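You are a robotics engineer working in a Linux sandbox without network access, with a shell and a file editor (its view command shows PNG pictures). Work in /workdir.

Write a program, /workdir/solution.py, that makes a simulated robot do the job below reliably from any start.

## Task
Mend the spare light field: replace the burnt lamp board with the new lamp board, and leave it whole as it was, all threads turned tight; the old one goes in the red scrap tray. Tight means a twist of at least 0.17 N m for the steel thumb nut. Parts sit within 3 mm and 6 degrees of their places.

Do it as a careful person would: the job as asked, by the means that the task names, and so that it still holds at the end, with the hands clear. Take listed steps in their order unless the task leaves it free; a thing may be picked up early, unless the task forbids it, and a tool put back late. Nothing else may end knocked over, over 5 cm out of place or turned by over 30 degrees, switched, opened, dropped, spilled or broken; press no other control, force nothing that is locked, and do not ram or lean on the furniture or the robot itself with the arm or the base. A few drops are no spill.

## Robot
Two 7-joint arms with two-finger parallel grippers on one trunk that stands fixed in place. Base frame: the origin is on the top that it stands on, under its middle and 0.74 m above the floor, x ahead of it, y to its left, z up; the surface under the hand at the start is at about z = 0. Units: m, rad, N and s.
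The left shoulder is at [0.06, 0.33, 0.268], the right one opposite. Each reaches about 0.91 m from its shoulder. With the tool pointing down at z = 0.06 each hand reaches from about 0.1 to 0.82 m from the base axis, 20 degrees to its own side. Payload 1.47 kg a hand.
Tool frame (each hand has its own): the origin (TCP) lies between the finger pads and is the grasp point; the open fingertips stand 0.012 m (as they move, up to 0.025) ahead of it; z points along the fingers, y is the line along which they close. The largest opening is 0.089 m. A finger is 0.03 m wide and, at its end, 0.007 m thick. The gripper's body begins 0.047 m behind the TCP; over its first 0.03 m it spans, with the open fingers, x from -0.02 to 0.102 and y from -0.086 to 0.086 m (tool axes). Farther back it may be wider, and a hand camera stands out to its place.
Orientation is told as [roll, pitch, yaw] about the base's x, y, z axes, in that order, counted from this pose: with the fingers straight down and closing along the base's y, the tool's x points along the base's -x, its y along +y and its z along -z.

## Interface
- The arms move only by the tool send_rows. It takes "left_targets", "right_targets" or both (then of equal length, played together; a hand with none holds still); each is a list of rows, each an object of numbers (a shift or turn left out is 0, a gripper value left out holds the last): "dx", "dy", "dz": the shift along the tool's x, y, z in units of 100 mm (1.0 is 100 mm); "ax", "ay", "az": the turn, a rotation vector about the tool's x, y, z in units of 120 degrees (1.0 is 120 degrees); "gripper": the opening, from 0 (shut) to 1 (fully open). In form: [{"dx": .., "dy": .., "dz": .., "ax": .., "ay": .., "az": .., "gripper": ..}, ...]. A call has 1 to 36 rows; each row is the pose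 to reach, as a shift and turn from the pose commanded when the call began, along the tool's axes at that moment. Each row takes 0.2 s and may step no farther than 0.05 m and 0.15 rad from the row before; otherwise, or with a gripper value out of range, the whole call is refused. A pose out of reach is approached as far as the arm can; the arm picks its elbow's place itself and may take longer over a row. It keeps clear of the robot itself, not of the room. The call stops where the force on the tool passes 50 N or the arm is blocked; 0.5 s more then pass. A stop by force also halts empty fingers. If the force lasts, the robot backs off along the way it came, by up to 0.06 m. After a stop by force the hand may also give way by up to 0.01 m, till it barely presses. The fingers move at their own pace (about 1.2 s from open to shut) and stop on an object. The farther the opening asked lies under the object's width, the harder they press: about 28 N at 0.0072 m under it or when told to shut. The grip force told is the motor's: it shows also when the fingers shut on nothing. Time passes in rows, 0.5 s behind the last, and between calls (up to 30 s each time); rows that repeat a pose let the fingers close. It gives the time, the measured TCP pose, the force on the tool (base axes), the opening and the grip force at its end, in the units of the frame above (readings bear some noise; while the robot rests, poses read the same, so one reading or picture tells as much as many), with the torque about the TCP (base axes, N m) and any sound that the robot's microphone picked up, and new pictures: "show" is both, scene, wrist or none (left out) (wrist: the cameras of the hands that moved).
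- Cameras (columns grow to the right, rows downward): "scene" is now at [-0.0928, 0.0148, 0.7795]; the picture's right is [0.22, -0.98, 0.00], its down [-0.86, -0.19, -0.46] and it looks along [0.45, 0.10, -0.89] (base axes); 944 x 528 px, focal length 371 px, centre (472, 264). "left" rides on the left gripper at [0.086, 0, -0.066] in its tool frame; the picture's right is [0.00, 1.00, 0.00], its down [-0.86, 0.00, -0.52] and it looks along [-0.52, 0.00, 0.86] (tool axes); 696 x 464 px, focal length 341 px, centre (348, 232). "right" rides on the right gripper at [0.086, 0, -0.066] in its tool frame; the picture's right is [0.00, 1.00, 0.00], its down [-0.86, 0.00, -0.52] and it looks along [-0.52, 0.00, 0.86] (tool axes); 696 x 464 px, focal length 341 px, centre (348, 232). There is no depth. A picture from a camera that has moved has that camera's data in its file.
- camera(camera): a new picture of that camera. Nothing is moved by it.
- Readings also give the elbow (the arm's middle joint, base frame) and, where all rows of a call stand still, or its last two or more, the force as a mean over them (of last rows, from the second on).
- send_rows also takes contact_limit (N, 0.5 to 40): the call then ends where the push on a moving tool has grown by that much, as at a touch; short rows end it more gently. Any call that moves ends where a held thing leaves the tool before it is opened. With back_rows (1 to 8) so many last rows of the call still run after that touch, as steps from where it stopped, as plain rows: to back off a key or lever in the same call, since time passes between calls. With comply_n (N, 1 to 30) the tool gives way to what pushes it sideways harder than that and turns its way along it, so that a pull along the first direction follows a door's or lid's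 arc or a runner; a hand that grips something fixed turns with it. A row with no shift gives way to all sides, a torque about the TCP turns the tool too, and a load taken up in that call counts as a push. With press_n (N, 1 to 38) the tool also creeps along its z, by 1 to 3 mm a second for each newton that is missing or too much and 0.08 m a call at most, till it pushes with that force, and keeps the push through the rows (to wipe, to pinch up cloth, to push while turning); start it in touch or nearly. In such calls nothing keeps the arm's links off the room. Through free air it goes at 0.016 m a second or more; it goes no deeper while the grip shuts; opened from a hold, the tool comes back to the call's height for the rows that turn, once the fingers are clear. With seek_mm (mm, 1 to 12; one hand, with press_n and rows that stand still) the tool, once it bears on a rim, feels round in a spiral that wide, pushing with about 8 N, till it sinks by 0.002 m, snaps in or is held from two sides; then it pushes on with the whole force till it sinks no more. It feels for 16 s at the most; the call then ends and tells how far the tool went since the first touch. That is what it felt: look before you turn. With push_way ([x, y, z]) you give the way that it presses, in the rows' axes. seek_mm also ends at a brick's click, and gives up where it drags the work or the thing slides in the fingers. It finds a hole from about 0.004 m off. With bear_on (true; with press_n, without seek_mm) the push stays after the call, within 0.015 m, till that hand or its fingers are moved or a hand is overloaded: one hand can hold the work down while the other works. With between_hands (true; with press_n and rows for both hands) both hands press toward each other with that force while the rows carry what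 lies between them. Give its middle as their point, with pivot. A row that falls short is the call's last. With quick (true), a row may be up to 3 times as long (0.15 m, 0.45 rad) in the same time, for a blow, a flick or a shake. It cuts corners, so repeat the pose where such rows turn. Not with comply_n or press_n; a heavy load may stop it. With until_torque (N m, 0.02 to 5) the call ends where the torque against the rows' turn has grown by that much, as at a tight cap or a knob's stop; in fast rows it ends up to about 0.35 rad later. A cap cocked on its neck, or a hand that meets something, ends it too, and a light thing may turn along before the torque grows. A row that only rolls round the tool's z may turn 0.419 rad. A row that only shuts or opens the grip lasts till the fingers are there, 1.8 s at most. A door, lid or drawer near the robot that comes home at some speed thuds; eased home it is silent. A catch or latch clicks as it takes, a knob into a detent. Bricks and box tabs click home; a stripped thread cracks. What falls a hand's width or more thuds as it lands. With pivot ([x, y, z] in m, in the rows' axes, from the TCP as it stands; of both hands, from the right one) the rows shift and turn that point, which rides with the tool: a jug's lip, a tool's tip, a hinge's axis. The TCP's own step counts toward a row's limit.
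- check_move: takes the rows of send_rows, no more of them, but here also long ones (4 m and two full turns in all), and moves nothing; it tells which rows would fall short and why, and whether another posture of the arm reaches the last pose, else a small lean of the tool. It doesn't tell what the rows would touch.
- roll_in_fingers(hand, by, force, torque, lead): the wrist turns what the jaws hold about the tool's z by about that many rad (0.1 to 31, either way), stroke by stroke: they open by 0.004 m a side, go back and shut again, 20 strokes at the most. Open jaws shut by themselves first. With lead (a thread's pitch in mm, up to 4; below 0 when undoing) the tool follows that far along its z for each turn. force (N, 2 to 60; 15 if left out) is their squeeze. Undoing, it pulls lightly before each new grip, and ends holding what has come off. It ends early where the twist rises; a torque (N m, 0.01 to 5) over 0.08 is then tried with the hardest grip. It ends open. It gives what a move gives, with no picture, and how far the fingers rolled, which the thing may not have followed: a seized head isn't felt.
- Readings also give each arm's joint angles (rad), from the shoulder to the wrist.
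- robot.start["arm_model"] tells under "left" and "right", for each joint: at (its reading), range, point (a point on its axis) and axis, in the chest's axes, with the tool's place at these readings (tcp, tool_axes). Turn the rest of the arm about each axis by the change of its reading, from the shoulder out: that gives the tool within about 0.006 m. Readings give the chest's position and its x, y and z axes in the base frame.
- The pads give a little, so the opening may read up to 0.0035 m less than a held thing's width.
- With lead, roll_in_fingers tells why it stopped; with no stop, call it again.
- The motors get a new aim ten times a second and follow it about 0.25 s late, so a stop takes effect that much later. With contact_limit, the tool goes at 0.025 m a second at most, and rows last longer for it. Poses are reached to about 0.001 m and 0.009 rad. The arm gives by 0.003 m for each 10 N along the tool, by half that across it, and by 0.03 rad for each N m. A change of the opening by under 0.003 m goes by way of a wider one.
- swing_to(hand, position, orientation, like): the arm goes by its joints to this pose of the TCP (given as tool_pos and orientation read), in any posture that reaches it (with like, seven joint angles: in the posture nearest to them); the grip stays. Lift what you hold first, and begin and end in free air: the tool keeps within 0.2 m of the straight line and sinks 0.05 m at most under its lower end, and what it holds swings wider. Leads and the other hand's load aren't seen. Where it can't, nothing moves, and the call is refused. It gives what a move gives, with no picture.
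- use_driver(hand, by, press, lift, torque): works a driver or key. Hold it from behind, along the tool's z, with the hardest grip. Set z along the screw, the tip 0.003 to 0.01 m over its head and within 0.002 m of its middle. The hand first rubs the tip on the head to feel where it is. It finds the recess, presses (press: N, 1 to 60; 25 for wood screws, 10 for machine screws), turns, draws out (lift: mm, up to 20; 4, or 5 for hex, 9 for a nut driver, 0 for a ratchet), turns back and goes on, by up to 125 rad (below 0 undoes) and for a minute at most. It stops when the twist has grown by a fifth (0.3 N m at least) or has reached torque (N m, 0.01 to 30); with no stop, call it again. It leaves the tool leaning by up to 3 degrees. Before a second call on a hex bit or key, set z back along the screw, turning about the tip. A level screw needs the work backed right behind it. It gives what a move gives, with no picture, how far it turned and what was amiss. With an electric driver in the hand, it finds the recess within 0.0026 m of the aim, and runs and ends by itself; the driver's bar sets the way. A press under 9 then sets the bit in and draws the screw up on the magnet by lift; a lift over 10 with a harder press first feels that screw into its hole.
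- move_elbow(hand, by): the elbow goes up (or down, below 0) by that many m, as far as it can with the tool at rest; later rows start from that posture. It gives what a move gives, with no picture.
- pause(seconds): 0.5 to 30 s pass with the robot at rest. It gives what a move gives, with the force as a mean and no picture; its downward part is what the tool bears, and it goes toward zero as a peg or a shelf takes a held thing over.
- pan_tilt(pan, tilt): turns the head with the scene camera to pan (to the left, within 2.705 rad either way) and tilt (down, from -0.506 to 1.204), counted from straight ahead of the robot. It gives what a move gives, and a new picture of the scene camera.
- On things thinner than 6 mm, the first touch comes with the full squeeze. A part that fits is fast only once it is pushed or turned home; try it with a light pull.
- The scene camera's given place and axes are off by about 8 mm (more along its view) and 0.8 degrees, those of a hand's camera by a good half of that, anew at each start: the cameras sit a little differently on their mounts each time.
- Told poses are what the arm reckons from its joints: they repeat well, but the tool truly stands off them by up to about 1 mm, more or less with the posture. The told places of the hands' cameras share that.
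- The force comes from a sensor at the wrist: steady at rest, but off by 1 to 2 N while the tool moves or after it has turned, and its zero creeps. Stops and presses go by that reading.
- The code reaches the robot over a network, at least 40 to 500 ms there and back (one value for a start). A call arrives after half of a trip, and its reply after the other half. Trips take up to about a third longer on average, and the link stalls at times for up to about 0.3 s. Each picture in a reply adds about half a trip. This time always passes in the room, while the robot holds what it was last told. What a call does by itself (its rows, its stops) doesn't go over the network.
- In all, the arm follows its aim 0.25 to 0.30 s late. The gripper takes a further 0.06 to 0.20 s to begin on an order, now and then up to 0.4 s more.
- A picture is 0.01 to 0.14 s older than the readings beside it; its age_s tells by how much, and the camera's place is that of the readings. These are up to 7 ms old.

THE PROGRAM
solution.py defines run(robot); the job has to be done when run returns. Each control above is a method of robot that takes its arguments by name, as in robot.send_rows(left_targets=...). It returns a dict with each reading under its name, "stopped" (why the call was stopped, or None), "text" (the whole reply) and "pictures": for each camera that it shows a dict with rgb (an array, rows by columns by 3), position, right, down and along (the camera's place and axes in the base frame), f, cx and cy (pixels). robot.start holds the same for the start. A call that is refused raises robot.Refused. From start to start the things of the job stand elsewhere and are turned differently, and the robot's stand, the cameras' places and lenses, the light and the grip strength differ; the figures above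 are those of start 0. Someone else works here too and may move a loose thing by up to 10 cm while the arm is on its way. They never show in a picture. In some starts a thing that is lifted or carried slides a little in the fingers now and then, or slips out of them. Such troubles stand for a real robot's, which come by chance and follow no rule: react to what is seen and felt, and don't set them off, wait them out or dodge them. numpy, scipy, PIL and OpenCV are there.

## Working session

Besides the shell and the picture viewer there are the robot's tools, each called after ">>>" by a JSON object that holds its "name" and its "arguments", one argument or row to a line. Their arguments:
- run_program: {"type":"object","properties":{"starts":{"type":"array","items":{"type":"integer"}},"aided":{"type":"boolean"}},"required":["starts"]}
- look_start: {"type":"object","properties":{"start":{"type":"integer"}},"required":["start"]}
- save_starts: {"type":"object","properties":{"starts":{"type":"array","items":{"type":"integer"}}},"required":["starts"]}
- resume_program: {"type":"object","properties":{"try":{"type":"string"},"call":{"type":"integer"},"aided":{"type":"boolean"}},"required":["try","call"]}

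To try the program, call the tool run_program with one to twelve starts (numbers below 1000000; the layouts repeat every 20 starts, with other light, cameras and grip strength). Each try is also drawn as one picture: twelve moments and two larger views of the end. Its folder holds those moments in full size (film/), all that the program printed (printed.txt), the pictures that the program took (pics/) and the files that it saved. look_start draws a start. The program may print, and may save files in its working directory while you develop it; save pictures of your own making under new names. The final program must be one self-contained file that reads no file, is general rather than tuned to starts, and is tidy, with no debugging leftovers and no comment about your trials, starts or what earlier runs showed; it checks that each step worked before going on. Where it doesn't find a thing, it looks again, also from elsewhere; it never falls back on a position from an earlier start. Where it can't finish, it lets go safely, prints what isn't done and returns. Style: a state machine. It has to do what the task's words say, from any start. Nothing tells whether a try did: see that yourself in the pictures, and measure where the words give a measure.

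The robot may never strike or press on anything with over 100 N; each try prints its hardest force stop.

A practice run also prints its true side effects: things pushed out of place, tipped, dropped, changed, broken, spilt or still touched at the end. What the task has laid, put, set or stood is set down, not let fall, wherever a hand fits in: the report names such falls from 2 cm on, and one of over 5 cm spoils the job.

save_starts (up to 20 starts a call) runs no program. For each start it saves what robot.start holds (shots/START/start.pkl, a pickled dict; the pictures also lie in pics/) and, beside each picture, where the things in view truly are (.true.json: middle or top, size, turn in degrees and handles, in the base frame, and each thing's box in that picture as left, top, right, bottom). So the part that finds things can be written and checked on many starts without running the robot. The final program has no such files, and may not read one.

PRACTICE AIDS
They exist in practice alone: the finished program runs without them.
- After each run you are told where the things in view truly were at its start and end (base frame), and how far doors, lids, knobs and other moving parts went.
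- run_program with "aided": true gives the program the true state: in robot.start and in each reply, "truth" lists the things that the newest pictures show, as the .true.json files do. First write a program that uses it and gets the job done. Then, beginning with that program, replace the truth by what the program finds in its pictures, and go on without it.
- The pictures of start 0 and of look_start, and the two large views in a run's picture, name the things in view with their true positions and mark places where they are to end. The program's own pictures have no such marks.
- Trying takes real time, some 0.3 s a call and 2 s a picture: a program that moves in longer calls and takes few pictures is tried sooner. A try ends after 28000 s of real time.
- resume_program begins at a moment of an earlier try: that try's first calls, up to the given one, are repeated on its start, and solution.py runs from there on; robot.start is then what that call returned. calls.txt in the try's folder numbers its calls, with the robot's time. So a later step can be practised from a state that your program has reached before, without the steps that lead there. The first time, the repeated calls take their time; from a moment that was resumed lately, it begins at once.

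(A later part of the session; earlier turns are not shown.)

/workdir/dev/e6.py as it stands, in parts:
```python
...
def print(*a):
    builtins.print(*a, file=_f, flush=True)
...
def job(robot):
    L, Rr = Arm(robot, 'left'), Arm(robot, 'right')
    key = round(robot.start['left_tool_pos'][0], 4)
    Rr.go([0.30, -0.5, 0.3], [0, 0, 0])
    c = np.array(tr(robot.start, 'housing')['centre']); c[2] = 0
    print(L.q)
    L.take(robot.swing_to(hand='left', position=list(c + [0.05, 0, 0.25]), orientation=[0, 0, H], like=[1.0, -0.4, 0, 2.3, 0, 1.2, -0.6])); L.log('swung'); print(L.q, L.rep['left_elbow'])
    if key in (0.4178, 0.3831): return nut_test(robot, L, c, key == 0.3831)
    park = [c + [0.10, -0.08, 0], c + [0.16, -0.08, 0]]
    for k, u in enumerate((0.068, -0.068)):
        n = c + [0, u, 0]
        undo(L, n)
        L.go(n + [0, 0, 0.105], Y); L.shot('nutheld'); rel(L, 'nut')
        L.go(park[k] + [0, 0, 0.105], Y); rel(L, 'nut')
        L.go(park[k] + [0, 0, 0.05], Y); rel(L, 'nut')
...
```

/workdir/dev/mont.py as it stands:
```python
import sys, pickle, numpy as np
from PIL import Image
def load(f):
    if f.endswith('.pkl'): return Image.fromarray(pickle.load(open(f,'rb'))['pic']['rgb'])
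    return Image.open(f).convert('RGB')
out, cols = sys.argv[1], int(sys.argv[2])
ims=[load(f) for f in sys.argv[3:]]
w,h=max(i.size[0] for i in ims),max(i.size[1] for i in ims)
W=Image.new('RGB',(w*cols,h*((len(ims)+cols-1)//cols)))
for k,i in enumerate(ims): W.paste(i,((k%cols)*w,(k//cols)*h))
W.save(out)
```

```bash
cd /workdir/runs && for s in 4 8; do echo; echo == $s; grep "break\|tight" 007_start$s/log.txt | sed -E 's/^ *(break|tight) ([-0-9.]+) .*\] ([-0-9.]+) tilt.*T \[ *[-0-9.]+ +[-0-9.]+ +([-0-9.]+) *\](.*)/\1 \2 \3 \4\5/; s/tight/t/; s/break/b/' | tr '\n' ';'; echo; grep -A40 "^off" 007_start$s/log.txt | grep -v "tight\|break" | sed -e 's/ t [0-9.]*//; s/ q7 [-0-9.]*//; s/  */ /g; s/\] w .* F.*//' | cut -c1-150; done
```

```text
== 4
b 1.592 -89.0 -0.07 ;b 1.609 -88.0 -0.06 ;b 1.630 -87.0 -0.1 ;b 1.670 -85.0 -0.07 ;b 1.710 -83.0 -0.08 ;b 1.749 -80.0 -0.06 ;b 1.810 -77.0 -0.04 ;b 1.869 -74.0 -0.04 ;b 1.929 -70.0 -0.06 ;b 2.012 -65.0 -0.02 ;t 4.691 174.0 0.23 ;t 4.658 173.0 0.21 ;t 4.627 173.0 0.19 ;t 4.600 173.0 0.18 ;t 4.568 172.0 0.18 ;t 4.534 172.0 0.14 ;t 4.503 172.0 0.16 ;t 4.473 172.0 0.14 ;t 4.442 172.0 0.11 ;t 4.417 172.0 0.09 ;t 4.384 172.0 0.06 ;t 4.353 172.0 0.01 ;t 4.318 172.0 -0.01 ;t 4.288 172.0 0. ;t 4.257 172.0 -0.07 ;t 4.229 172.0 0.05 ;t 4.206 172.0 0.16 ;t 4.176 172.0 0.25 ;t 4.146 171.0 0.31 ;b 4.152 171.0 -0.23 ;b 4.170 171.0 -0.31 ;b 4.189 172.0 -0.31 ;b 4.232 174.0 -0.27 ;b 4.276 176.0 -0.14 ;b 4.311 178.0 -0.2 ;b 4.373 -178.0 -0.18 ;b 4.436 -174.0 -0.09 ;b 4.499 -171.0 -0.09 ;b 4.580 -166.0 -0.04 ;
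off 0.0007 p [0.2389 0.1128 0.0872] o [0. 0.002 4.712] F [-0.7 0.3 -0.1] T [-0.02 0.04 -0.01] w 0.0248 gf 28.2 stopped in row 9 (left hand): the force
 c [0.24, 0.113, 0.068] rel [ 1. 0. -19.] 137.0 tilt 0 [0.061, 0.075
 up p [0.2388 0.113 0.0975] o [0. 0. 4.712] F [ 0.1 -0.1 -0.5] T [0.02 0. 0. ] w 0.0248 gf 27.7 
off 0.0014 p [0.239 0.1134 0.0874] o [0. 0.002 4.712] F [-0.4 0.1 0.2] T [-0.03 0.02 0. ] w 0.0248 gf 28.1 stopped in row 9 (left hand): the force on 
 c [0.24, 0.113, 0.069] rel [ 1. -0. -18.] 137.0 tilt 0 [0.061, 0.076
 up p [0.239 0.1137 0.0974] o [0. 0. 4.712] F [ 0. -0.1 -0.6] T [0.01 0.02 0. ] w 0.0248 gf 27.8 
off 0.0020 p [0.2405 0.1123 0.0878] o [0. 0. 4.712] F [0. 0.1 0.4] T [-0.02 0.01 0. ] w 0.0248 gf 28.0 stopped in row 9 (left hand): the force on the 
 c [0.241, 0.112, 0.069] rel [ 1. -0. -19.] 137.0 tilt 0 [0.062, 0.076
 up p [0.2402 0.1127 0.0977] o [0. 0. 4.712] F [ 0. 0.1 -0.6] T [0. 0.01 0.01] w 0.0248 gf 28.0 
off 0.0030 p [0.2406 0.1133 0.0879] o [0. 0. 4.712] F [ 0.2 -0.1 0.2] T [ 0.01 0. -0.02] w 0.0248 gf 28.4 stopped in row 9 (left hand): the force on t
 c [0.241, 0.113, 0.069] rel [ 0. -0. -19.] 137.0 tilt 0 [0.062, 0.076
 up p [0.2407 0.1139 0.0977] o [0. 0. 4.714] F [ 0. 0. -0.7] T [ 0. -0.02 0. ] w 0.0248 gf 28.1 
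off 0.0000 p [0.2381 0.1125 0.0866] o [0. 0. 4.712] F [-0.1 0.3 -0.3] T [-0.03 -0.01 0.01] w 0.0248 gf 27.8 stopped in row 10 (left hand): the force o
 c [0.239, 0.113, 0.068] rel [ 1. 1. -19.] 137.0 tilt 0 [0.061, 0.075
 stroke p [0.2381 0.1129 0.0858] o [-0.002 0.005 -0.523] F [2.3 3.5 0.3] T [0.02 0.06 0.01] w 0.0248 gf 27.1 
 c [0.238, 0.113, 0.067] rel [ -0. 0. -19.] -163.0 tilt 0 [0.06, 0.074
 stroke p [0.2387 0.1132 0.0851] o [ 0.002 0.004 -0.529] F [4. 3.5 0.5] T [-0.05 -0.04 0.02] w 0.0232 gf 27.8 
 c [0.239, 0.113, 0.062] rel [ 0. -0. -23.] -99.0 tilt 0 [0.055, 0.069
 stroke p [0.2387 0.1131 0.0843] o [ 0. 0.002 -0.526] F [3.9 3. 0.9] T [ 0.13 -0.02 0.03] w 0.0248 gf 27.7 
 c [0.239, 0.113, 0.061] rel [ 0. -0. -23.] -39.0 tilt 0 [0.054, 0.068
 stroke p [0.2385 0.1129 0.0842] o [ 0.001 0.005 -0.525] F [3.6 2.7 0.6] T [-0.02 0.03 0.01] w 0.0248 gf 28.2 
 c [0.239, 0.113, 0.06] rel [ 1. 0. -24.] 21.0 tilt 0 [0.053, 0.067
 stroke p [0.2385 0.1129 0.0831] o [ 0.002 0.002 -0.527] F [4.2 3.5 1.1] T [-0.01 0.11 0.04] w 0.0232 gf 27.8 
 c [0.239, 0.113, 0.06] rel [ 1. 0. -23.] 82.0 tilt 0 [0.053, 0.067
 stroke p [0.2383 0.1131 0.082 ] o [ 0. 0.002 -0.524] F [3.7 3.5 0.7] T [-0.06 0.09 0.04] w 0.0248 gf 28.2 
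 c [0.239, 0.113, 0.059] rel [ 1. -0. -23.] 141.0 tilt 0 [0.052, 0.066
 stroke p [0.2384 0.113 0.081 ] o [ 0. 0.003 -0.531] F [1.7 3.7 1.6] T [-0.03 0.07 0.03] w 0.0248 gf 27.7 
 c [0.239, 0.113, 0.058] rel [ 1. 0. -23.] -159.0 tilt 0 [0.051, 0.065
 stroke p [0.2382 0.113 0.0805] o [ 0. 0.005 -0.527] F [1.5 3.2 1.5] T [0.16 0.01 0.04] w 0.0232 gf 27.2 
 c [0.238, 0.113, 0.057] rel [ -0. 0. -24.] -99.0 tilt 0 [0.05, 0.064
 stroke p [0.2376 0.1133 0.0803] o [ 0. -0.003 3.377] F [ 0.5 0.6 -0.1] T [-0.01 -0.05 0.04] w 0.0236 gf 27.6 stopped in row 6 (left hand): the torque
 c [0.238, 0.113, 0.057] rel [ 0. -0. -23.] 174.0 tilt 0 [0.05, 0.064
{'stopped': 'stopped in row 6 (left hand): the torque grew by the amount asked; the commanded pose is now the measured one'}
open p [0.2381 0.1126 0.0766] o [-0.002 0.003 4.709] F [-0.1 0. 0.1] T [ 0.01 -0.01 -0.01] w 0.0364 gf 0.0 

== 8
b 1.592 -89.0 -0.05 {'stopped': None, 'hardest press of base, trunk or arm so far': '57 N', 'stops so far': 1};b 1.609 -88.0 -0.05 {'stopped': None, 'hardest press of base, trunk or arm so far': '57 N', 'stops so far': 1};b 1.627 -87.0 -0.02 {'stopped': None, 'hardest press of base, trunk or arm so far': '57 N', 'stops so far': 1};b 1.672 -84.0 -0.03 {'stopped': None, 'hardest press of base, trunk or arm so far': '57 N', 'stops so far': 1};b 1.708 -82.0 -0.02 {'stopped': None, 'hardest press of base, trunk or arm so far': '57 N', 'stops so far': 1};b 1.747 -80.0 -0.02 {'stopped': None, 'hardest press of base, trunk or arm so far': '57 N', 'stops so far': 1};b 1.810 -76.0 -0.02 {'stopped': None, 'hardest press of base, trunk or arm so far': '57 N', 'stops so far': 1};b 1.869 -73.0 -0.01 {'stopped': None, 'hardest press of base, trunk or arm so far': '57 N', 'stops so far': 1};b 1.927 -69.0 -0.01 {'stopped':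 None, 'hardest press of base, trunk or arm so far': '57 N', 'stops so far': 1};b 2.009 -65.0 0. {'stopped': None, 'hardest press of base, trunk or arm so far': '57 N', 'stops so far': 1};t 4.698 122.0 0.32 {'stopped': None, 'hardest press of base, trunk or arm so far': '57 N', 'stops so far': 1};t 4.665 122.0 0.31 {'stopped': None, 'hardest press of base, trunk or arm so far': '57 N', 'stops so far': 1};t 4.637 122.0 0.27 {'stopped': None, 'hardest press of base, trunk or arm so far': '57 N', 'stops so far': 1};t 4.604 121.0 0.16 {'stopped': None, 'hardest press of base, trunk or arm so far': '57 N', 'stops so far': 1};t 4.578 121.0 0.28 {'stopped': None, 'hardest press of base, trunk or arm so far': '57 N', 'stops so far': 1};t 4.545 120.0 0.27 {'stopped': None, 'hardest press of base, trunk or arm so far': '57 N', 'stops so far': 1};t 4.513 120.0 0.24 {'stopped': None, 'hardest press of base, trunk or arm so far': '57 N', 'stops so far': 1};t 4.485 120.0 0.26 {'stopped': None, 'hardest press of base, trunk or arm so far': '57 N', 'stops so far': 1};t 4.454 120.0 0.2 {'stopped': None, 'hardest press of base, trunk or arm so far': '57 N', 'stops so far': 1};t 4.424 119.0 0.2 {'stopped': None, 'hardest press of base, trunk or arm so far': '57 N', 'stops so far': 1};t 4.393 119.0 0.22 {'stopped': None, 'hardest press of base, trunk or arm so far': '57 N', 'stops so far': 1};t 4.361 119.0 0.16 {'stopped': None, 'hardest press of base, trunk or arm so far': '57 N', 'stops so far': 1};t 4.328 119.0 0.15 {'stopped': None, 'hardest press of base, trunk or arm so far': '57 N', 'stops so far': 1};t 4.304 119.0 0.15 {'stopped': None, 'hardest press of base, trunk or arm so far': '57 N', 'stops so far': 1};t 4.267 119.0 0.14 {'stopped': None, 'hardest press of base, trunk or arm so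 far': '57 N', 'stops so far': 1};t 4.241 119.0 0.11 {'stopped': None, 'hardest press of base, trunk or arm so far': '57 N', 'stops so far': 1};t 4.206 119.0 0.05 {'stopped': None, 'hardest press of base, trunk or arm so far': '57 N', 'stops so far': 1};t 4.182 119.0 0.04 {'stopped': None, 'hardest press of base, trunk or arm so far': '57 N', 'stops so far': 1};t 4.147 119.0 0.04 {'stopped': None, 'hardest press of base, trunk or arm so far': '57 N', 'stops so far': 1};t 4.119 119.0 -0.06 {'stopped': None, 'hardest press of base, trunk or arm so far': '57 N', 'stops so far': 1};t 4.091 119.0 0.1 {'stopped': None, 'hardest press of base, trunk or arm so far': '57 N', 'stops so far': 1};t 4.065 119.0 0.21 {'stopped': None, 'hardest press of base, trunk or arm so far': '57 N', 'stops so far': 1};t 4.037 119.0 0.24 {'stopped': None, 'hardest press of base, trunk or arm so far': '57 N', 'stops so far': 1};t 4.010 119.0 0.34 {'stopped': None, 'hardest press of base, trunk or arm so far': '57 N', 'stops so far': 1};t 3.977 117.0 0.47 {'stopped': None, 'hardest press of base, trunk or arm so far': '57 N', 'stops so far': 1};t 3.951 116.0 0.47 {'stopped': None, 'hardest press of base, trunk or arm so far': '57 N', 'stops so far': 1};t 3.924 115.0 0.42 {'stopped': None, 'hardest press of base, trunk or arm so far': '57 N', 'stops so far': 1};t 3.892 113.0 0.48 {'stopped': None, 'hardest press of base, trunk or arm so far': '57 N', 'stops so far': 1};t 3.860 112.0 0.54 {'stopped': None, 'hardest press of base, trunk or arm so far': '57 N', 'stops so far': 1};t 3.829 111.0 0.44 {'stopped': None, 'hardest press of base, trunk or arm so far': '57 N', 'stops so far': 1};t 3.799 111.0 0.4 {'stopped': None, 'hardest press of base, trunk or arm so far': '57 N', 'stops so far': 1};t 3.766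 110.0 0.38 {'stopped': None, 'hardest press of base, trunk or arm so far': '57 N', 'stops so far': 1};t 3.738 110.0 0.37 {'stopped': None, 'hardest press of base, trunk or arm so far': '57 N', 'stops so far': 1};t 3.709 110.0 0.37 {'stopped': None, 'hardest press of base, trunk or arm so far': '57 N', 'stops so far': 1};t 3.674 110.0 0.36 {'stopped': None, 'hardest press of base, trunk or arm so far': '57 N', 'stops so far': 1};t 3.646 109.0 0.34 {'stopped': None, 'hardest press of base, trunk or arm so far': '57 N', 'stops so far': 1};t 3.618 109.0 0.31 {'stopped': None, 'hardest press of base, trunk or arm so far': '57 N', 'stops so far': 1};t 3.586 109.0 0.26 {'stopped': None, 'hardest press of base, trunk or arm so far': '57 N', 'stops so far': 1};t 3.553 109.0 0.29 {'stopped': None, 'hardest press of base, trunk or arm so far': '57 N', 'stops so far': 1};t 3.524 109.0 0.22 {'stopped': None, 'hardest press of base, trunk or arm so far': '57 N', 'stops so far': 1};t 3.492 108.0 0.23 {'stopped': None, 'hardest press of base, trunk or arm so far': '57 N', 'stops so far': 1};t 3.462 108.0 0.22 {'stopped': None, 'hardest press of base, trunk or arm so far': '57 N', 'stops so far': 1};t 3.433 108.0 0.21 {'stopped': None, 'hardest press of base, trunk or arm so far': '57 N', 'stops so far': 1};t 3.401 108.0 0.19 {'stopped': None, 'hardest press of base, trunk or arm so far': '57 N', 'stops so far': 1};t 3.373 108.0 0.19 {'stopped': None, 'hardest press of base, trunk or arm so far': '57 N', 'stops so far': 1};t 3.340 108.0 0.12 {'stopped': None, 'hardest press of base, trunk or arm so far': '57 N', 'stops so far': 1};t 3.310 108.0 0.13 {'stopped': None, 'hardest press of base, trunk or arm so far': '57 N', 'stops so far': 1};t 3.278 108.0 0.1 {'stopped': None, 'hardest press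 of base, trunk or arm so far': '57 N', 'stops so far': 1};t 3.248 108.0 0.09 {'stopped': None, 'hardest press of base, trunk or arm so far': '57 N', 'stops so far': 1};t 3.216 108.0 0.06 {'stopped': None, 'hardest press of base, trunk or arm so far': '57 N', 'stops so far': 1};t 3.187 108.0 0.06 {'stopped': None, 'hardest press of base, trunk or arm so far': '57 N', 'stops so far': 1};t 3.157 108.0 0.03 {'stopped': None, 'hardest press of base, trunk or arm so far': '57 N', 'stops so far': 1};t 3.124 108.0 0.03 {'stopped': None, 'hardest press of base, trunk or arm so far': '57 N', 'stops so far': 1};t 3.100 108.0 0.14 {'stopped': None, 'hardest press of base, trunk or arm so far': '57 N', 'stops so far': 1};t 3.072 108.0 0.23 {'stopped': None, 'hardest press of base, trunk or arm so far': '57 N', 'stops so far': 1};t 3.045 108.0 0.36 {'stopped': None, 'hardest press of base, trunk or arm so far': '57 N', 'stops so far': 1};t 3.019 107.0 0.45 {'stopped': None, 'hardest press of base, trunk or arm so far': '57 N', 'stops so far': 1};t 2.990 107.0 0.48 {'stopped': None, 'hardest press of base, trunk or arm so far': '57 N', 'stops so far': 1};t 2.957 106.0 0.4 {'stopped': None, 'hardest press of base, trunk or arm so far': '57 N', 'stops so far': 1};t 2.927 106.0 0.41 {'stopped': None, 'hardest press of base, trunk or arm so far': '57 N', 'stops so far': 1};b 2.936 106.0 0.04 {'stopped': None, 'hardest press of base, trunk or arm so far': '57 N', 'stops so far': 1};b 2.957 106.0 0.05 {'stopped': None, 'hardest press of base, trunk or arm so far': '57 N', 'stops so far': 1};b 2.972 106.0 -0.05 {'stopped': None, 'hardest press of base, trunk or arm so far': '57 N', 'stops so far': 1};b 3.007 106.0 -0.17 {'stopped': None, 'hardest press of base, trunk or arm so far': '57 N',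 'stops so far': 1};b 3.046 106.0 -0.28 {'stopped': None, 'hardest press of base, trunk or arm so far': '57 N', 'stops so far': 1};b 3.080 107.0 -0.45 {'stopped': None, 'hardest press of base, trunk or arm so far': '57 N', 'stops so far': 1};b 3.138 109.0 -0.41 {'stopped': None, 'hardest press of base, trunk or arm so far': '57 N', 'stops so far': 1};b 3.204 109.0 -0.3 {'stopped': None, 'hardest press of base, trunk or arm so far': '57 N', 'stops so far': 1};b 3.260 110.0 -0.36 {'stopped': None, 'hardest press of base, trunk or arm so far': '57 N', 'stops so far': 1};b 3.344 110.0 -0.29 {'stopped': None, 'hardest press of base, trunk or arm so far': '57 N', 'stops so far': 1};
off 0.0000 p [0.2875 0.1629 0.0817] o [0.002 0.004 4.712] F [-0.1 -0.3 0.1] T [ 0.04 0. -0.01] w 0.0241 gf 28.1 stopped in row 14 (left hand): the for
 c [0.288, 0.163, 0.063] rel [ 1. 0. -19.] 151.0 tilt 0 [0.056, 0.07
 stroke p [0.2876 0.1627 0.0806] o [ 0.005 -0.004 -0.532] F [-1. 3.4 1.2] T [ 0.12 0.14 -0.03] w 0.0231 gf 28.2 
 c [0.288, 0.163, 0.062] rel [ 0. 0. -19.] -144.0 tilt 0 [0.055, 0.069
 stroke p [0.2881 0.1625 0.0799] o [ 0.007 0. -0.527] F [2.9 2.3 0.3] T [-0.06 0.14 0.01] w 0.0244 gf 27.4 
 c [0.288, 0.163, 0.061] rel [ -0. 1. -19.] -86.0 tilt 0 [0.054, 0.068
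 stroke p [0.2878 0.163 0.0791] o [ 0.005 0.002 -0.52 ] F [-1.2 2.9 0.6] T [0.2 0.04 0.02] w 0.0248 gf 28.3 
 c [0.288, 0.163, 0.06] rel [ 0. 0. -19.] -25.0 tilt 0 [0.053, 0.067
 stroke p [0.2881 0.1623 0.0783] o [ 0.005 -0.002 -0.529] F [-0.3 1. 0.4] T [0.06 0.01 0. ] w 0.0231 gf 28.2 
 c [0.288, 0.163, 0.06] rel [ -0. 1. -18.] 36.0 tilt 0 [0.053, 0.067
 stroke p [0.2883 0.1625 0.0778] o [ 0.007 0. -0.523] F [-0.3 0.6 0. ] T [ 0.08 0.06 -0.05] w 0.0244 gf 27.7 
 c [0.288, 0.163, 0.059] rel [ -0. 1. -19.] 96.0 tilt 0 [0.052, 0.066
 stroke p [0.2878 0.163 0.0762] o [ 0.005 0. -0.529] F [0. 1.2 0.4] T [-0.03 0.13 0. ] w 0.0248 gf 27.9 
 c [0.288, 0.163, 0.058] rel [ 0. 0. -18.] 156.0 tilt 0 [0.051, 0.065
 stroke p [0.2879 0.1625 0.0762] o [ 0.005 -0.002 -0.524] F [-0.1 -0.7 -0.3] T [ 0.17 0.08 -0.04] w 0.0231 gf 28.7 
 c [0.288, 0.163, 0.057] rel [ 0. 1. -19.] -143.0 tilt 0 [0.05, 0.064
 stroke p [0.2874 0.1629 0.0752] o [-0.004 0.004 3.297] F [0.9 0.4 0. ] T [-0.04 0. -0.15] w 0.0231 gf 27.9 stopped in row 7 (left hand): the torque g
 c [0.288, 0.163, 0.057] rel [ 1. 0. -18.] 123.0 tilt 0 [0.05, 0.064
{'stopped': 'stopped in row 7 (left hand): the torque grew by the amount asked; the commanded pose is now the measured one', 'hardest press of base, t
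open p [0.2878 0.1634 0.0764] o [0.005 0.003 4.714] F [ 0. 0. -0.2] T [0. 0.01 0. ] w 0.036 gf 0.1 
```

```bash
cd /workdir && python3 dev/mont.py pics/a.png 4 runs/006_start{1,2,3,5,6,7,10,14}/01_high.pkl && python3 -c "
from PIL import Image
im=Image.open('/workdir/pics/a.png'); im.resize((im.size[0]*2//3,im.size[1]*2//3),Image.LANCZOS).save('/workdir/pics/a.png')"
```

```text
(no output)
```

View /workdir/pics/a.png

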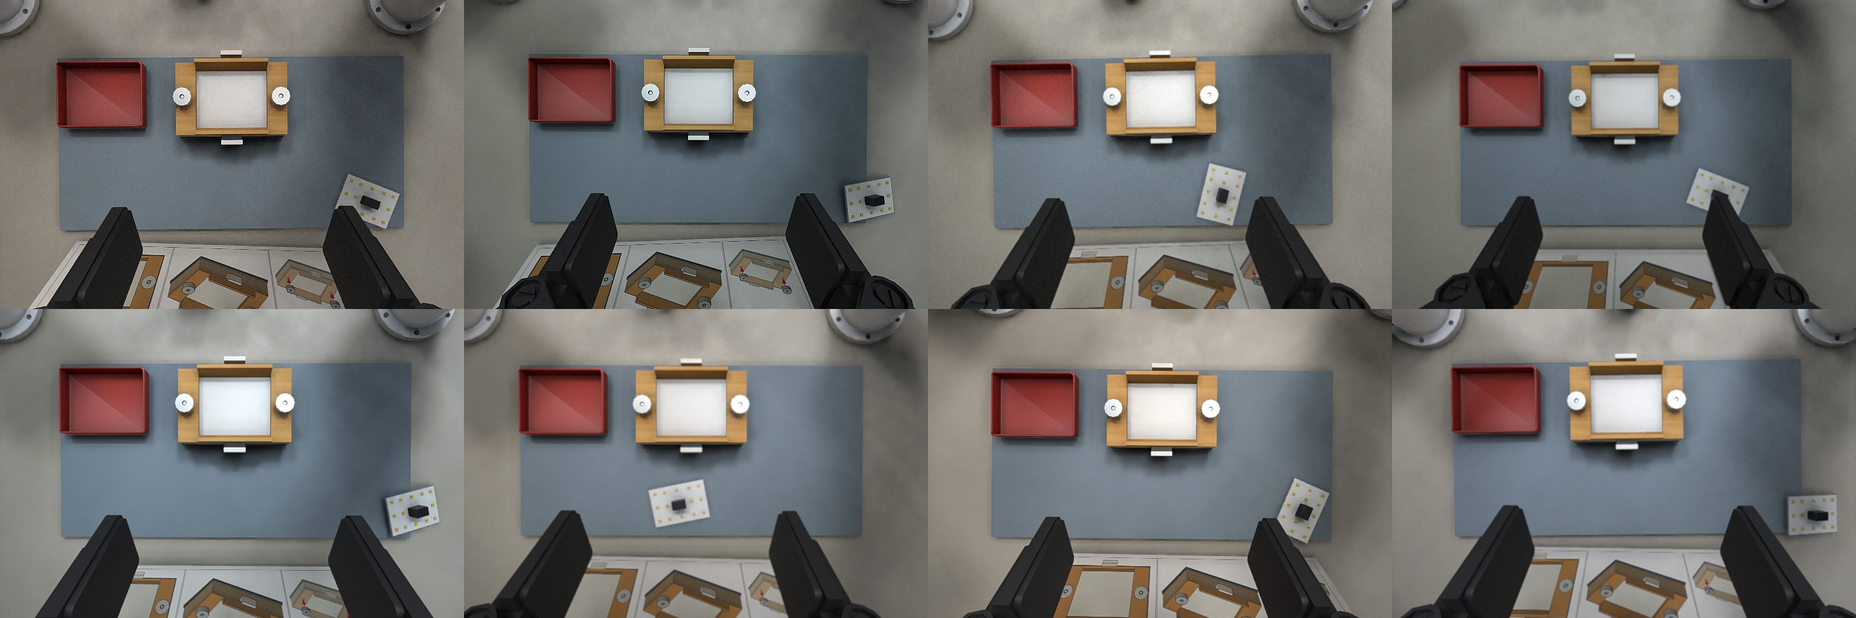

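```bash
mkdir -p /workdir/src && cd /workdir && cat > src/10_geometry.py <<'EOF'

# ---------------------------------------------------------------- poses (4 x 4 matrices)

UP = np.array([0.0, 0.0, 1.0])
TOOL_DOWN = np.diag([-1.0, 1.0, -1.0])


def pose(at=(0, 0, 0), yaw=0.0, roll=0.0, pitch=0.0):
    T = np.eye(4)
    T[:3, :3] = Rotation.from_euler("xyz", [roll, pitch, yaw]).as_matrix()
    T[:3, 3] = at
    return T


def tool_pose(at, yaw=0.0, roll=0.0, pitch=0.0):
    """Pose of the tool from angles that count from fingers straight down."""
    T = pose(at, yaw, roll, pitch)
    T[:3, :3] = T[:3, :3] @ TOOL_DOWN
    return T


def tool_angles(T):
    """Yaw, roll and pitch of a tool pose."""
    roll, pitch, yaw = Rotation.from_matrix(T[:3, :3] @ TOOL_DOWN).as_euler("xyz")
    return np.array([yaw, roll, pitch])


def from_vector(v):
    """Pose from a shift and a rotation vector."""
    T = np.eye(4)
    T[:3, :3] = cv2.Rodrigues(np.asarray(v[3:6], float))[0]
    T[:3, 3] = v[:3]
    return T


def to_vector(T):
    return np.r_[T[:3, 3], Rotation.from_matrix(T[:3, :3]).as_rotvec()]


def apply(T, points):
    return np.asarray(points) @ T[:3, :3].T + T[:3, 3]


def shifted(T, by):
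    return pose(by) @ T


def raised(T, by):
    return shifted(T, UP * by)


def at_height(T, z):
    return raised(T, z - T[2, 3])


def yaw_of(T):
    return math.atan2(T[1, 0], T[0, 0])


def tilt_of(T):
    return math.acos(np.clip(T[2, 2], -1, 1))


def levelled(T):
    return pose(T[:3, 3], yaw_of(T))


def gap(A, B):
    """Level distance between two poses."""
    return norm(A[:2, 3] - B[:2, 3])


def wrap(angle, period=2 * math.pi):
    return (angle + period / 2) % period - period / 2


def facing(T, like):
    """T, or T given a half turn about its own z, whichever lies more like the other pose."""
    return T if T[:3, 0] @ like[:3, 0] >= 0 else T @ pose(yaw=math.pi)


# ---------------------------------------------------------------- shapes of the parts

class Solid:
    """A convex body, given by its corners in mm."""

    def __init__(self, corners):
        self.corners = np.array(corners, float) * MM
        planes = np.unique(ConvexHull(self.corners).equations.round(7), axis=0)
        self.normals, self.offsets = planes[:, :3], planes[:, 3]

    def distance(self, points):
        """A lower bound of each point's distance, below zero inside."""
        return (points @ self.normals.T + self.offsets).max(axis=1)

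    def crossing(self, origins, rays, shrink=0.0):
        """Where along each ray it enters and leaves; it misses if it leaves before it enters."""
        depth = origins @ self.normals.T + self.offsets + shrink
        slope = rays @ self.normals.T
        slope = np.where(np.abs(slope) < 1e-12, 1e-12, slope)
        t = -depth / slope
        return np.where(slope < 0, t, -np.inf).max(axis=1), np.where(slope > 0, t, np.inf).min(axis=1)


def rectangle(half_x, half_y, z, x=0.0, y=0.0):
    return [(x + a * half_x, y + b * half_y, z) for a, b in ((1, 1), (-1, 1), (-1, -1), (1, -1))]


def circle(radius, z, x=0.0, corners=24):
    return [(x + radius * math.cos(a), radius * math.sin(a), z) for a in np.arange(corners) * 2 * math.pi / corners]


def box(half_x, half_y, z0, z1, x=0.0, y=0.0):
    return Solid(rectangle(half_x, half_y, z0, x, y) + rectangle(half_x, half_y, z1, x, y))


def cylinder(radius, z0, z1, x=0.0):
    return Solid(circle(radius, z0, x, 12) + circle(radius, z1, x, 12))


def patch(xs, ys, z):
    """Points at the given x and y, mirrored both ways."""
    return sorted({(a * x, b * y, z) for x in xs for y in ys for a in SIDES for b in SIDES})


def along_outlines(outlines, spacing):
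    """Points along closed outlines and the direction of the outline at each."""
    points, tangents = [], []
    for outline in outlines:
        corners = np.array(outline, float)
        for a, b in zip(corners, np.roll(corners, -1, axis=0)):
            count = max(1, round(norm(b - a) / spacing))
            points += [a + (b - a) * (i + 0.5) / count for i in range(count)]
            tangents += [(b - a) / norm(b - a)] * count
    return np.reshape(points, (-1, 3)) * MM, np.reshape(tangents, (-1, 3))


class Shape:
    """Body and looks of a part, given in mm: x is its long axis, z = 0 its underside.

    outlines show from above, lower ones only from the side; paint lists surface points by colour.
    """

    def __init__(self, solids, outlines, lower, paint, spacing=4.0):
        self.solids = solids
        self.corners = np.vstack([solid.corners for solid in solids])
        self.half = np.abs(self.corners[:, :2]).max(axis=0)
        self.points, self.tangents = along_outlines(outlines + lower, spacing)
        self.upper = len(along_outlines(outlines, spacing)[0])
        self.paint = {colour: np.array(points, float) * MM for colour, points in paint.items()}

    def lowest(self, T):
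        return apply(T, self.corners)[:, 2].min()

    def highest(self, T):
        return apply(T, self.corners)[:, 2].max()


def rib(side):
    return [(x, side * y, z) for x in (-50, 50) for y, z in ((40, 0), (52, 0), (52, 20), (47, 20))]


def lamp_board(paint):
    leds = [rectangle(2.5, 2.5, 3, x, y) for x, y, _ in patch((0, 17, 34), (0, 22), 0) if x or y]
    return Shape([box(45, 31, 0, 2), box(11, 7, 2, 18)],
                 [rectangle(45, 31, 2), rectangle(11, 7, 18)] + leds, [rectangle(11, 7, 2)],
                 dict(paint, dark=patch((0, 6), (2,), 18)))


KIT = Shape([box(280, 140, 0, 9)], [rectangle(280, 140, 9)], [],
            {"blue": patch((110, 190, 270), (20, 80, 130), 9)}, spacing=10)
TRAY = Shape([box(61, 46, 0, 4)] + [box(2, 50, 0, 22, x=63 * s) for s in SIDES]
             + [box(65, 2, 0, 22, y=48 * s) for s in SIDES],
             [rectangle(65, 50, 22)], [], {"red": patch((0, 30, 62), (47,), 22) + patch((62,), (0, 24), 22)})
HOUSING = Shape([box(82, 54, 0, 4)] + [box(13, 52, 4, 32, x=67 * s) for s in SIDES]
                + [box(54, 5, 4, 32, y=47 * s) for s in SIDES] + [cylinder(3, 32, 53, 68 * s) for s in SIDES],
                [rectangle(80, 52, 32), rectangle(54, 42, 32)], [rectangle(80, 52, 4)],
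                {"wood": patch((0, 30), (47,), 32) + patch((60, 75), (20, 45), 32)})
PANE = Shape([box(80, 52, 0, 3), box(15, 66, 0, 3)] + [box(15, 3, 3, 16, y=63 * s) for s in SIDES],
             [[(80, 52, 3), (15, 52, 3), (15, 60, 3), (-15, 60, 3), (-15, 52, 3), (-80, 52, 3),
               (-80, -52, 3), (-15, -52, 3), (-15, -60, 3), (15, -60, 3), (15, -52, 3), (80, -52, 3)]]
             + [rectangle(15, 3, 16, y=63 * s) for s in SIDES] + [circle(3.6, 3, 68 * s, 12) for s in SIDES],
             [rectangle(80, 52, 0)], {"white": patch((0, 40, 75), (15, 46), 3) + patch((0, 9), (63,), 16)})
FRAME = Shape([box(15, 52, 0, 6, x=65 * s) for s in SIDES] + [Solid(rib(s)) for s in SIDES],
              [rectangle(15, 52, 6, x=65 * s) for s in SIDES] + [rectangle(50, 2.5, 20, y=49.5 * s) for s in SIDES]
              + [circle(3.6, 6, 68 * s, 12) for s in SIDES],
              [rectangle(80, 52, 0), rectangle(50, 40, 0)],
              {"wood": patch((56, 75), (15, 46), 6) + patch((0, 22, 44), (49,), 20)})
NUT = Shape([cylinder(12.2, 0, 14)], [circle(12.2, 14), circle(3, 14, corners=12)], [circle(12.2, 0)],
            {"steel": circle(8, 14, corners=8)})
NEW_BOARD = lamp_board({"white": patch((8, 25, 41), (12, 27), 2), "yellow": patch((0, 17, 34), (22,), 3)})
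BURNT_BOARD = lamp_board({"white": patch((8, 25, 41), (28,), 2) + patch((42,), (12,), 2)})
EOF
cat > src/00_head.py <<'EOF'
"""Replace the burnt lamp board of the spare light field."""
import math

import cv2
import numpy as np
from numpy.linalg import inv, norm
from scipy.spatial import ConvexHull
from scipy.spatial.transform import Rotation

MM = 0.001
SIDES = (-1, 1)
EOF
cat > src/20_vision.py <<'EOF'


def finger_reach(opening):
    """How far the fingertips stand ahead of the TCP; the fingers swing on links."""
    return math.sqrt(0.055 ** 2 - (opening / 2 - 0.009) ** 2) - 0.030


def finger_solids(opening):
    """The fingers and their links in the tool frame."""
    y, tip = opening / 2 / MM, finger_reach(opening) / MM
    solids = []
    for s in SIDES:
        solids += [box(15, 3.5, tip - 20, tip, y=s * (y + 3.5)),
                   box(16, 6, tip - 62, tip - 20, y=s * (y + 6)),
                   Solid(rectangle(19, 9, tip - 46, y=s * (y + 14)) + rectangle(19, 22, tip - 75, y=s * (y + 24)))]
    return solids


# ---------------------------------------------------------------- pictures

class View:
    """One picture with its camera's pose; for a hand camera also the tool's pose and opening."""

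    def __init__(self, picture, tool=None, opening=None):
        self.image = cv2.GaussianBlur(picture["rgb"].astype(np.float32), (0, 0), 0.7)
        self.f, self.centre = picture["f"], np.array([picture["cx"], picture["cy"]]) - 0.5
        self.told = np.eye(4)
        self.told[:3] = np.column_stack([picture[key] for key in ("right", "down", "along", "position")])
        self.camera = self.told
        self.tool, self.opening = tool, opening
        self.clear = np.ones(self.image.shape[:2], bool)

    def mounted(self, mount, margin=4):
        """Correct the camera's pose by how it sits on its mount, and mask the fingers."""
        self.camera = self.told @ mount
        mask = np.zeros(self.image.shape[:2], np.uint8)
        for solid in finger_solids(self.opening):
            pixels = self.project(apply(self.tool, solid.corners))
            cv2.fillConvexPoly(mask, cv2.convexHull(pixels.round().astype(np.int32)), 1)
        self.clear = cv2.dilate(mask, np.ones((2 * margin + 1,) * 2, np.uint8)) == 0
        return self

    def project(self, points, camera=None):
        camera = self.camera if camera is None else camera
        local = (points - camera[:3, 3]) @ camera[:3, :3]
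        return local[..., :2] / np.maximum(local[..., 2:], 0.01) * self.f + self.centre

    def on_level(self, pixels, z):
        """Where the rays through these pixels meet the level z."""
        rays = np.c_[(pixels - self.centre) / self.f, np.ones(len(pixels))] @ self.camera[:3, :3].T
        return self.camera[:3, 3] + rays * ((z - self.camera[2, 3]) / np.minimum(rays[:, 2:], -0.05))

    def cells(self, pixels):
        """Rows and columns of pixels, and whether each is in the picture and not behind a finger."""
        height, width = self.clear.shape
        columns, rows = np.rint(pixels[..., 0]).astype(int), np.rint(pixels[..., 1]).astype(int)
        inside = (columns > 2) & (columns < width - 3) & (rows > 2) & (rows < height - 3)
        rows, columns = rows * inside, columns * inside
        return rows, columns, inside & self.clear[rows, columns]

    def sees(self, points, bodies):
        """Which points show, given the (shape, pose) pairs that may hide them."""
        shown = self.cells(self.project(points))[2]
        for shape, T in bodies:
            eye = apply(inv(T), self.camera[:3, 3])
            rays = apply(inv(T), points) - eye
            for solid in shape.solids:
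                enter, leave = solid.crossing(eye, rays, shrink=0.15 * MM)
                shown &= ~((enter < leave) & (enter < 1) & (leave > 0))
        return shown

    def edges_near(self, pixels, normals, span):
        """Offset along each normal to the likeliest edge within span pixels; NaN where there is none."""
        steps = np.arange(-span - 1, span + 1.01, 0.5)
        line = pixels[:, None] + steps[None, :, None] * normals[:, None]
        profile = 0
        for side in (-1.0, 0.0, 1.0):
            grid = (line + side * normals[:, None, ::-1] * [1, -1]).astype(np.float32)
            profile = profile + cv2.remap(self.image, grid, None, cv2.INTER_CUBIC, borderMode=cv2.BORDER_REPLICATE) / 3
        slope = norm(profile[:, 2:] - profile[:, :-2], axis=2)
        before, here, after = slope[:, :-2], slope[:, 1:-1], slope[:, 2:]
        offsets = steps[2:-2] + 0.25 * (before - after) / np.minimum(before - 2 * here + after, -1e-6)
        contrast = here / (norm(profile[:, 2:-2], axis=2) + 60)
        peak = (here >= before) & (here > after) & (contrast > 0.017)
        merit = peak * np.sqrt(np.minimum(contrast, 0.1)) * np.exp(-(steps[2:-2] / span) ** 2)
        best = merit.argmax(axis=1)
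        return np.where(peak.any(axis=1), offsets[np.arange(len(best)), best], np.nan)


def match_edges(view, shape, T, others, span):
    """Pair the shape's visible edge points with edges in the picture.

    Gives their indices, their pixels, the normals there and the offsets of the edges found.
    """
    points = apply(T, shape.points)
    index = np.flatnonzero(view.sees(points, [(shape, T)] + list(others)))
    pixels = view.project(points[index])
    if not len(index):
        return index, pixels, pixels, np.zeros(0)
    along = view.project(points[index] + 0.1 * MM * shape.tangents[index] @ T[:3, :3].T) - pixels
    along /= norm(along, axis=1, keepdims=True) + 1e-12
    normals = along[:, ::-1] * [1, -1]
    return index, pixels, normals, view.edges_near(pixels, normals, span)


def uncrowded(pixels, normals):
    """Which edge points have no other edge of the shape running so close that the two would blur."""
    between = pixels[None] - pixels[:, None]
    across = np.abs((between * normals[:, None]).sum(axis=2))
    beside = (across > 0.4) & (across < 3) & (norm(between, axis=2) < 9) & (np.abs(normals @ normals.T) > 0.985)
    return ~beside.any(axis=1)


def robust_solve(errors, x, spread, scale):
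    """Parameters x that make the pixel errors small, outliers aside; spread is their prior about zero."""
    for _ in range(3):
        e = errors(x)
        J = np.column_stack([(errors(x + step) - e) / 1e-6 for step in np.eye(len(x)) * 1e-6])
        weight = np.maximum(1 - (e / scale) ** 2, 0) ** 2
        x = x - np.linalg.solve(J.T * weight @ J + np.diag(spread ** -2.0), J.T @ (weight * e) + x / spread ** 2)
    return x


def edge_targets(view, shape, T, others, span):
    """Points of the shape, and the lines in the picture on which they should lie."""
    index, pixels, normals, offsets = match_edges(view, shape, T, others, span)
    keep = np.isfinite(offsets)
    if span < 3:
        keep &= uncrowded(pixels, normals)
    return shape.points[index[keep]], normals[keep], ((pixels * normals).sum(axis=1) + offsets)[keep]


def fit(shape, T, views, spread, others=(), spans=(7, 5, 3, 2, 2)):
    """Refine a pose on the edges in the views; spread tells how far it may be off along and about its axes."""
    x = np.zeros(6)
    for span in spans:
        targets = [edge_targets(view, shape, T @ from_vector(x), others, span) for view in views]

        def errors(v):
            moved = T @ from_vector(v)
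            return np.concatenate([(view.project(apply(moved, points)) * normals).sum(axis=1) - lines
                                   for view, (points, normals, lines) in zip(views, targets)])

        x = robust_solve(errors, x, np.asarray(spread, float), 1.2 * span if span > 2 else 1.5)
    return T @ from_vector(x)


def fit_mount(shape, T, views, mount, others, spans=(7, 5, 3, 2, 2, 2)):
    """Refine how the camera sits on its mount together with the pose of a part that lies flat."""
    spread = np.array([0.01, 0.01, 1e-5, 1e-3, 1e-3, 0.1] + [0.006] * 3 + [0.012] * 3)
    x = np.r_[np.zeros(6), to_vector(mount)]
    for span in spans:
        targets = [edge_targets(view.mounted(from_vector(x[6:])), shape, T @ from_vector(x[:6]), others, span)
                   for view in views]

        def errors(v):
            moved, seat = T @ from_vector(v[:6]), from_vector(v[6:])
            return np.concatenate([(view.project(apply(moved, points), view.told @ seat) * normals).sum(axis=1) - lines
                                   for view, (points, normals, lines) in zip(views, targets)])

        x = robust_solve(errors, x, spread, 1.2 * span if span > 2 else 1.5)
    return T @ from_vector(x[:6]), from_vector(x[6:])
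EOF
cat > dev/lib.py <<'EOF'
import glob, pickle, sys, os, time
exec(''.join(open(f).read() for f in sorted(glob.glob('/workdir/src/*.py'))))
from PIL import Image
np.set_printoptions(suppress=True, precision=2, linewidth=200)
def load(f, mount=np.eye(4), margin=4):
    d = pickle.load(open(f, 'rb'))
    if 'T' in d: T = d['T']
    else:
        T = np.eye(4); T[:3, :3] = d['R']; T[:3, 3] = d['p']
    v = View(d['pic'], T, d['w']).mounted(d.get('mount', mount) if mount is None else mount, margin); v.truth = d['truth']; v.rgb = d['pic']['rgb']; v.name = f
    return v
def true_pose(v, name, k=0):
    c = [t for t in v.truth if name in t['name'] and 'centre' in t]
    if len(c) <= k: return None
    t = c[k]
    return pose([t['centre'][0], t['centre'][1], t['centre'][2] - t['size'][2] / 2 if t['tilt'] else t['foot_top_z'][0]], math.radians(t['yaw']))
def draw(v, items, k=2, crop=None, others=()):
    im = cv2.resize(v.rgb, None, fx=k, fy=k, interpolation=cv2.INTER_CUBIC)
    cs, _ = cv2.findContours(cv2.resize((~v.clear).astype(np.uint8), None, fx=k, fy=k), cv2.RETR_LIST, cv2.CHAIN_APPROX_SIMPLE)
    cv2.drawContours(im, cs, -1, (255, 255, 0), 1)
    for shape, T in items:
        i, p, n, o = match_edges(v, shape, T, [b for b in items if b[1] is not T] + list(others), 2)
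        for q, e in zip(p, o):
            cv2.circle(im, tuple(int(a) for a in np.rint((q + 0.5) * k - 0.5)), 1, (0, 255, 0) if abs(e) < 1 else (255, 0, 0), -1)
    if crop: im = im[crop[1] * k:crop[3] * k, crop[0] * k:crop[2] * k]
    return im
def save(ims, cols=2, f='/workdir/pics/a.png'):
    h, w = max(i.shape[0] for i in ims), max(i.shape[1] for i in ims)
    W = np.zeros((h * ((len(ims) + cols - 1) // cols), w * cols, 3), np.uint8)
    for k, i in enumerate(ims): W[(k // cols) * h:(k // cols) * h + i.shape[0], (k % cols) * w:(k % cols) * w + i.shape[1]] = i
    Image.fromarray(W).save(f)
def cal(run, pat='*_cal.pkl'):
    vs = [load(f) for f in sorted(glob.glob(f'/workdir/runs/{run}/{pat}'))]
    T = true_pose(vs[0], 'frame')
    others = [(NUT, T @ pose([0.068 * s, 0, 0.006])) for s in SIDES] + [(PANE, raised(T, -0.003))]
    T1, m = fit_mount(FRAME, T, vs, np.eye(4), others, spans=(25, 20, 15, 12, 10, 7, 5, 3, 2, 2, 2))
    return vs, T, T1, m, others
EOF
cat > dev/t1.py <<'EOF'
exec(open('/workdir/dev/lib.py').read())
for run in ['005_start0'] + [f'006_start{s}' for s in (1,2,3,5,6,7,10,14)]:
    t=time.time()
    vs, T, T1, m, others = cal(run)
    res=[]
    for v in vs:
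        i,p,n,o = match_edges(v, FRAME, T1, others, 2)
        res.append('%.2f/%.2f'%(np.mean(np.abs(o)<1), np.nanmedian(np.abs(o))))
    print(run, to_vector(inv(T)@T1)*1000, to_vector(m)*1000, res, round(time.time()-t,1))
    if run=='005_start0': save([draw(v,[(FRAME,T1)]+others+[(HOUSING,raised(T1,-0.035))],crop=(100,0,600,464)) for v in (vs[0],vs[2])])
EOF
python3 dev/t1.py
```

```text
005_start0 [-2.19  0.26  0.    0.11 -0.12  9.98] [ -0.13  -1.98  -2.08  -1.81  -0.24 -15.92] ['0.65/0.40', '0.60/0.51', '0.54/0.56', '0.73/0.44', '0.58/0.37'] 0.4
006_start1 [ -0.02  -0.65   0.    -0.24   0.37 -18.18] [-0.24 -0.69  4.47  2.29  3.05 19.87] ['0.66/0.57', '0.54/0.51', '0.66/0.41', '0.62/0.53', '0.63/0.43'] 0.4
006_start2 [-0.52 -0.69 -0.   -0.63  0.66 -9.27] [-2.39  2.84 -3.79 -5.74 -2.5   6.61] ['0.80/0.45', '0.70/0.24', '0.63/0.37', '0.76/0.36', '0.63/0.47'] 0.4
006_start3 [-0.84  0.22  0.   -0.18 -0.72  6.86] [ 1.22  1.22 -1.76 -3.66 -7.22  4.61] ['0.65/0.67', '0.59/0.35', '0.66/0.55', '0.50/0.87', '0.56/0.36'] 0.4
006_start5 [-0.42  0.74  0.    0.56 -0.11  4.54] [ 2.34  0.08 -9.84 -3.27 -9.69 -5.31] ['0.66/0.46', '0.48/0.62', '0.58/0.37', '0.70/0.61', '0.55/0.58'] 0.4
006_start6 [-0.53 -1.04  0.    0.3  -0.31 -5.75] [-0.26  0.17  9.63 -2.09 -4.12  3.93] ['0.58/0.63', '0.54/0.35', '0.67/0.41', '0.56/0.66', '0.58/0.32'] 0.4
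006_start7 [-0.72 -0.55  0.    0.15 -0.32 -1.24] [ 7.83  0.45  1.93 -2.37 -1.28 -0.88] ['0.51/0.74', '0.55/0.42', '0.62/0.26', '0.57/0.63', '0.50/0.45'] 0.4
006_start10 [-0.27 -0.5   0.    1.05 -0.37 -0.71] [-0.89 -0.78 -0.06 15.89  0.94 -5.26] ['0.60/0.68', '0.57/0.66', '0.60/0.61', '0.47/0.82', '0.61/0.52'] 0.4
006_start14 [ 0.09  0.2  -0.   -0.87  0.26 -3.86] [-1.66  3.23  8.02 -6.09 -1.41 -3.46] ['0.51/0.61', '0.55/0.46', '0.62/0.33', '0.52/0.57', '0.54/0.49'] 0.4
```

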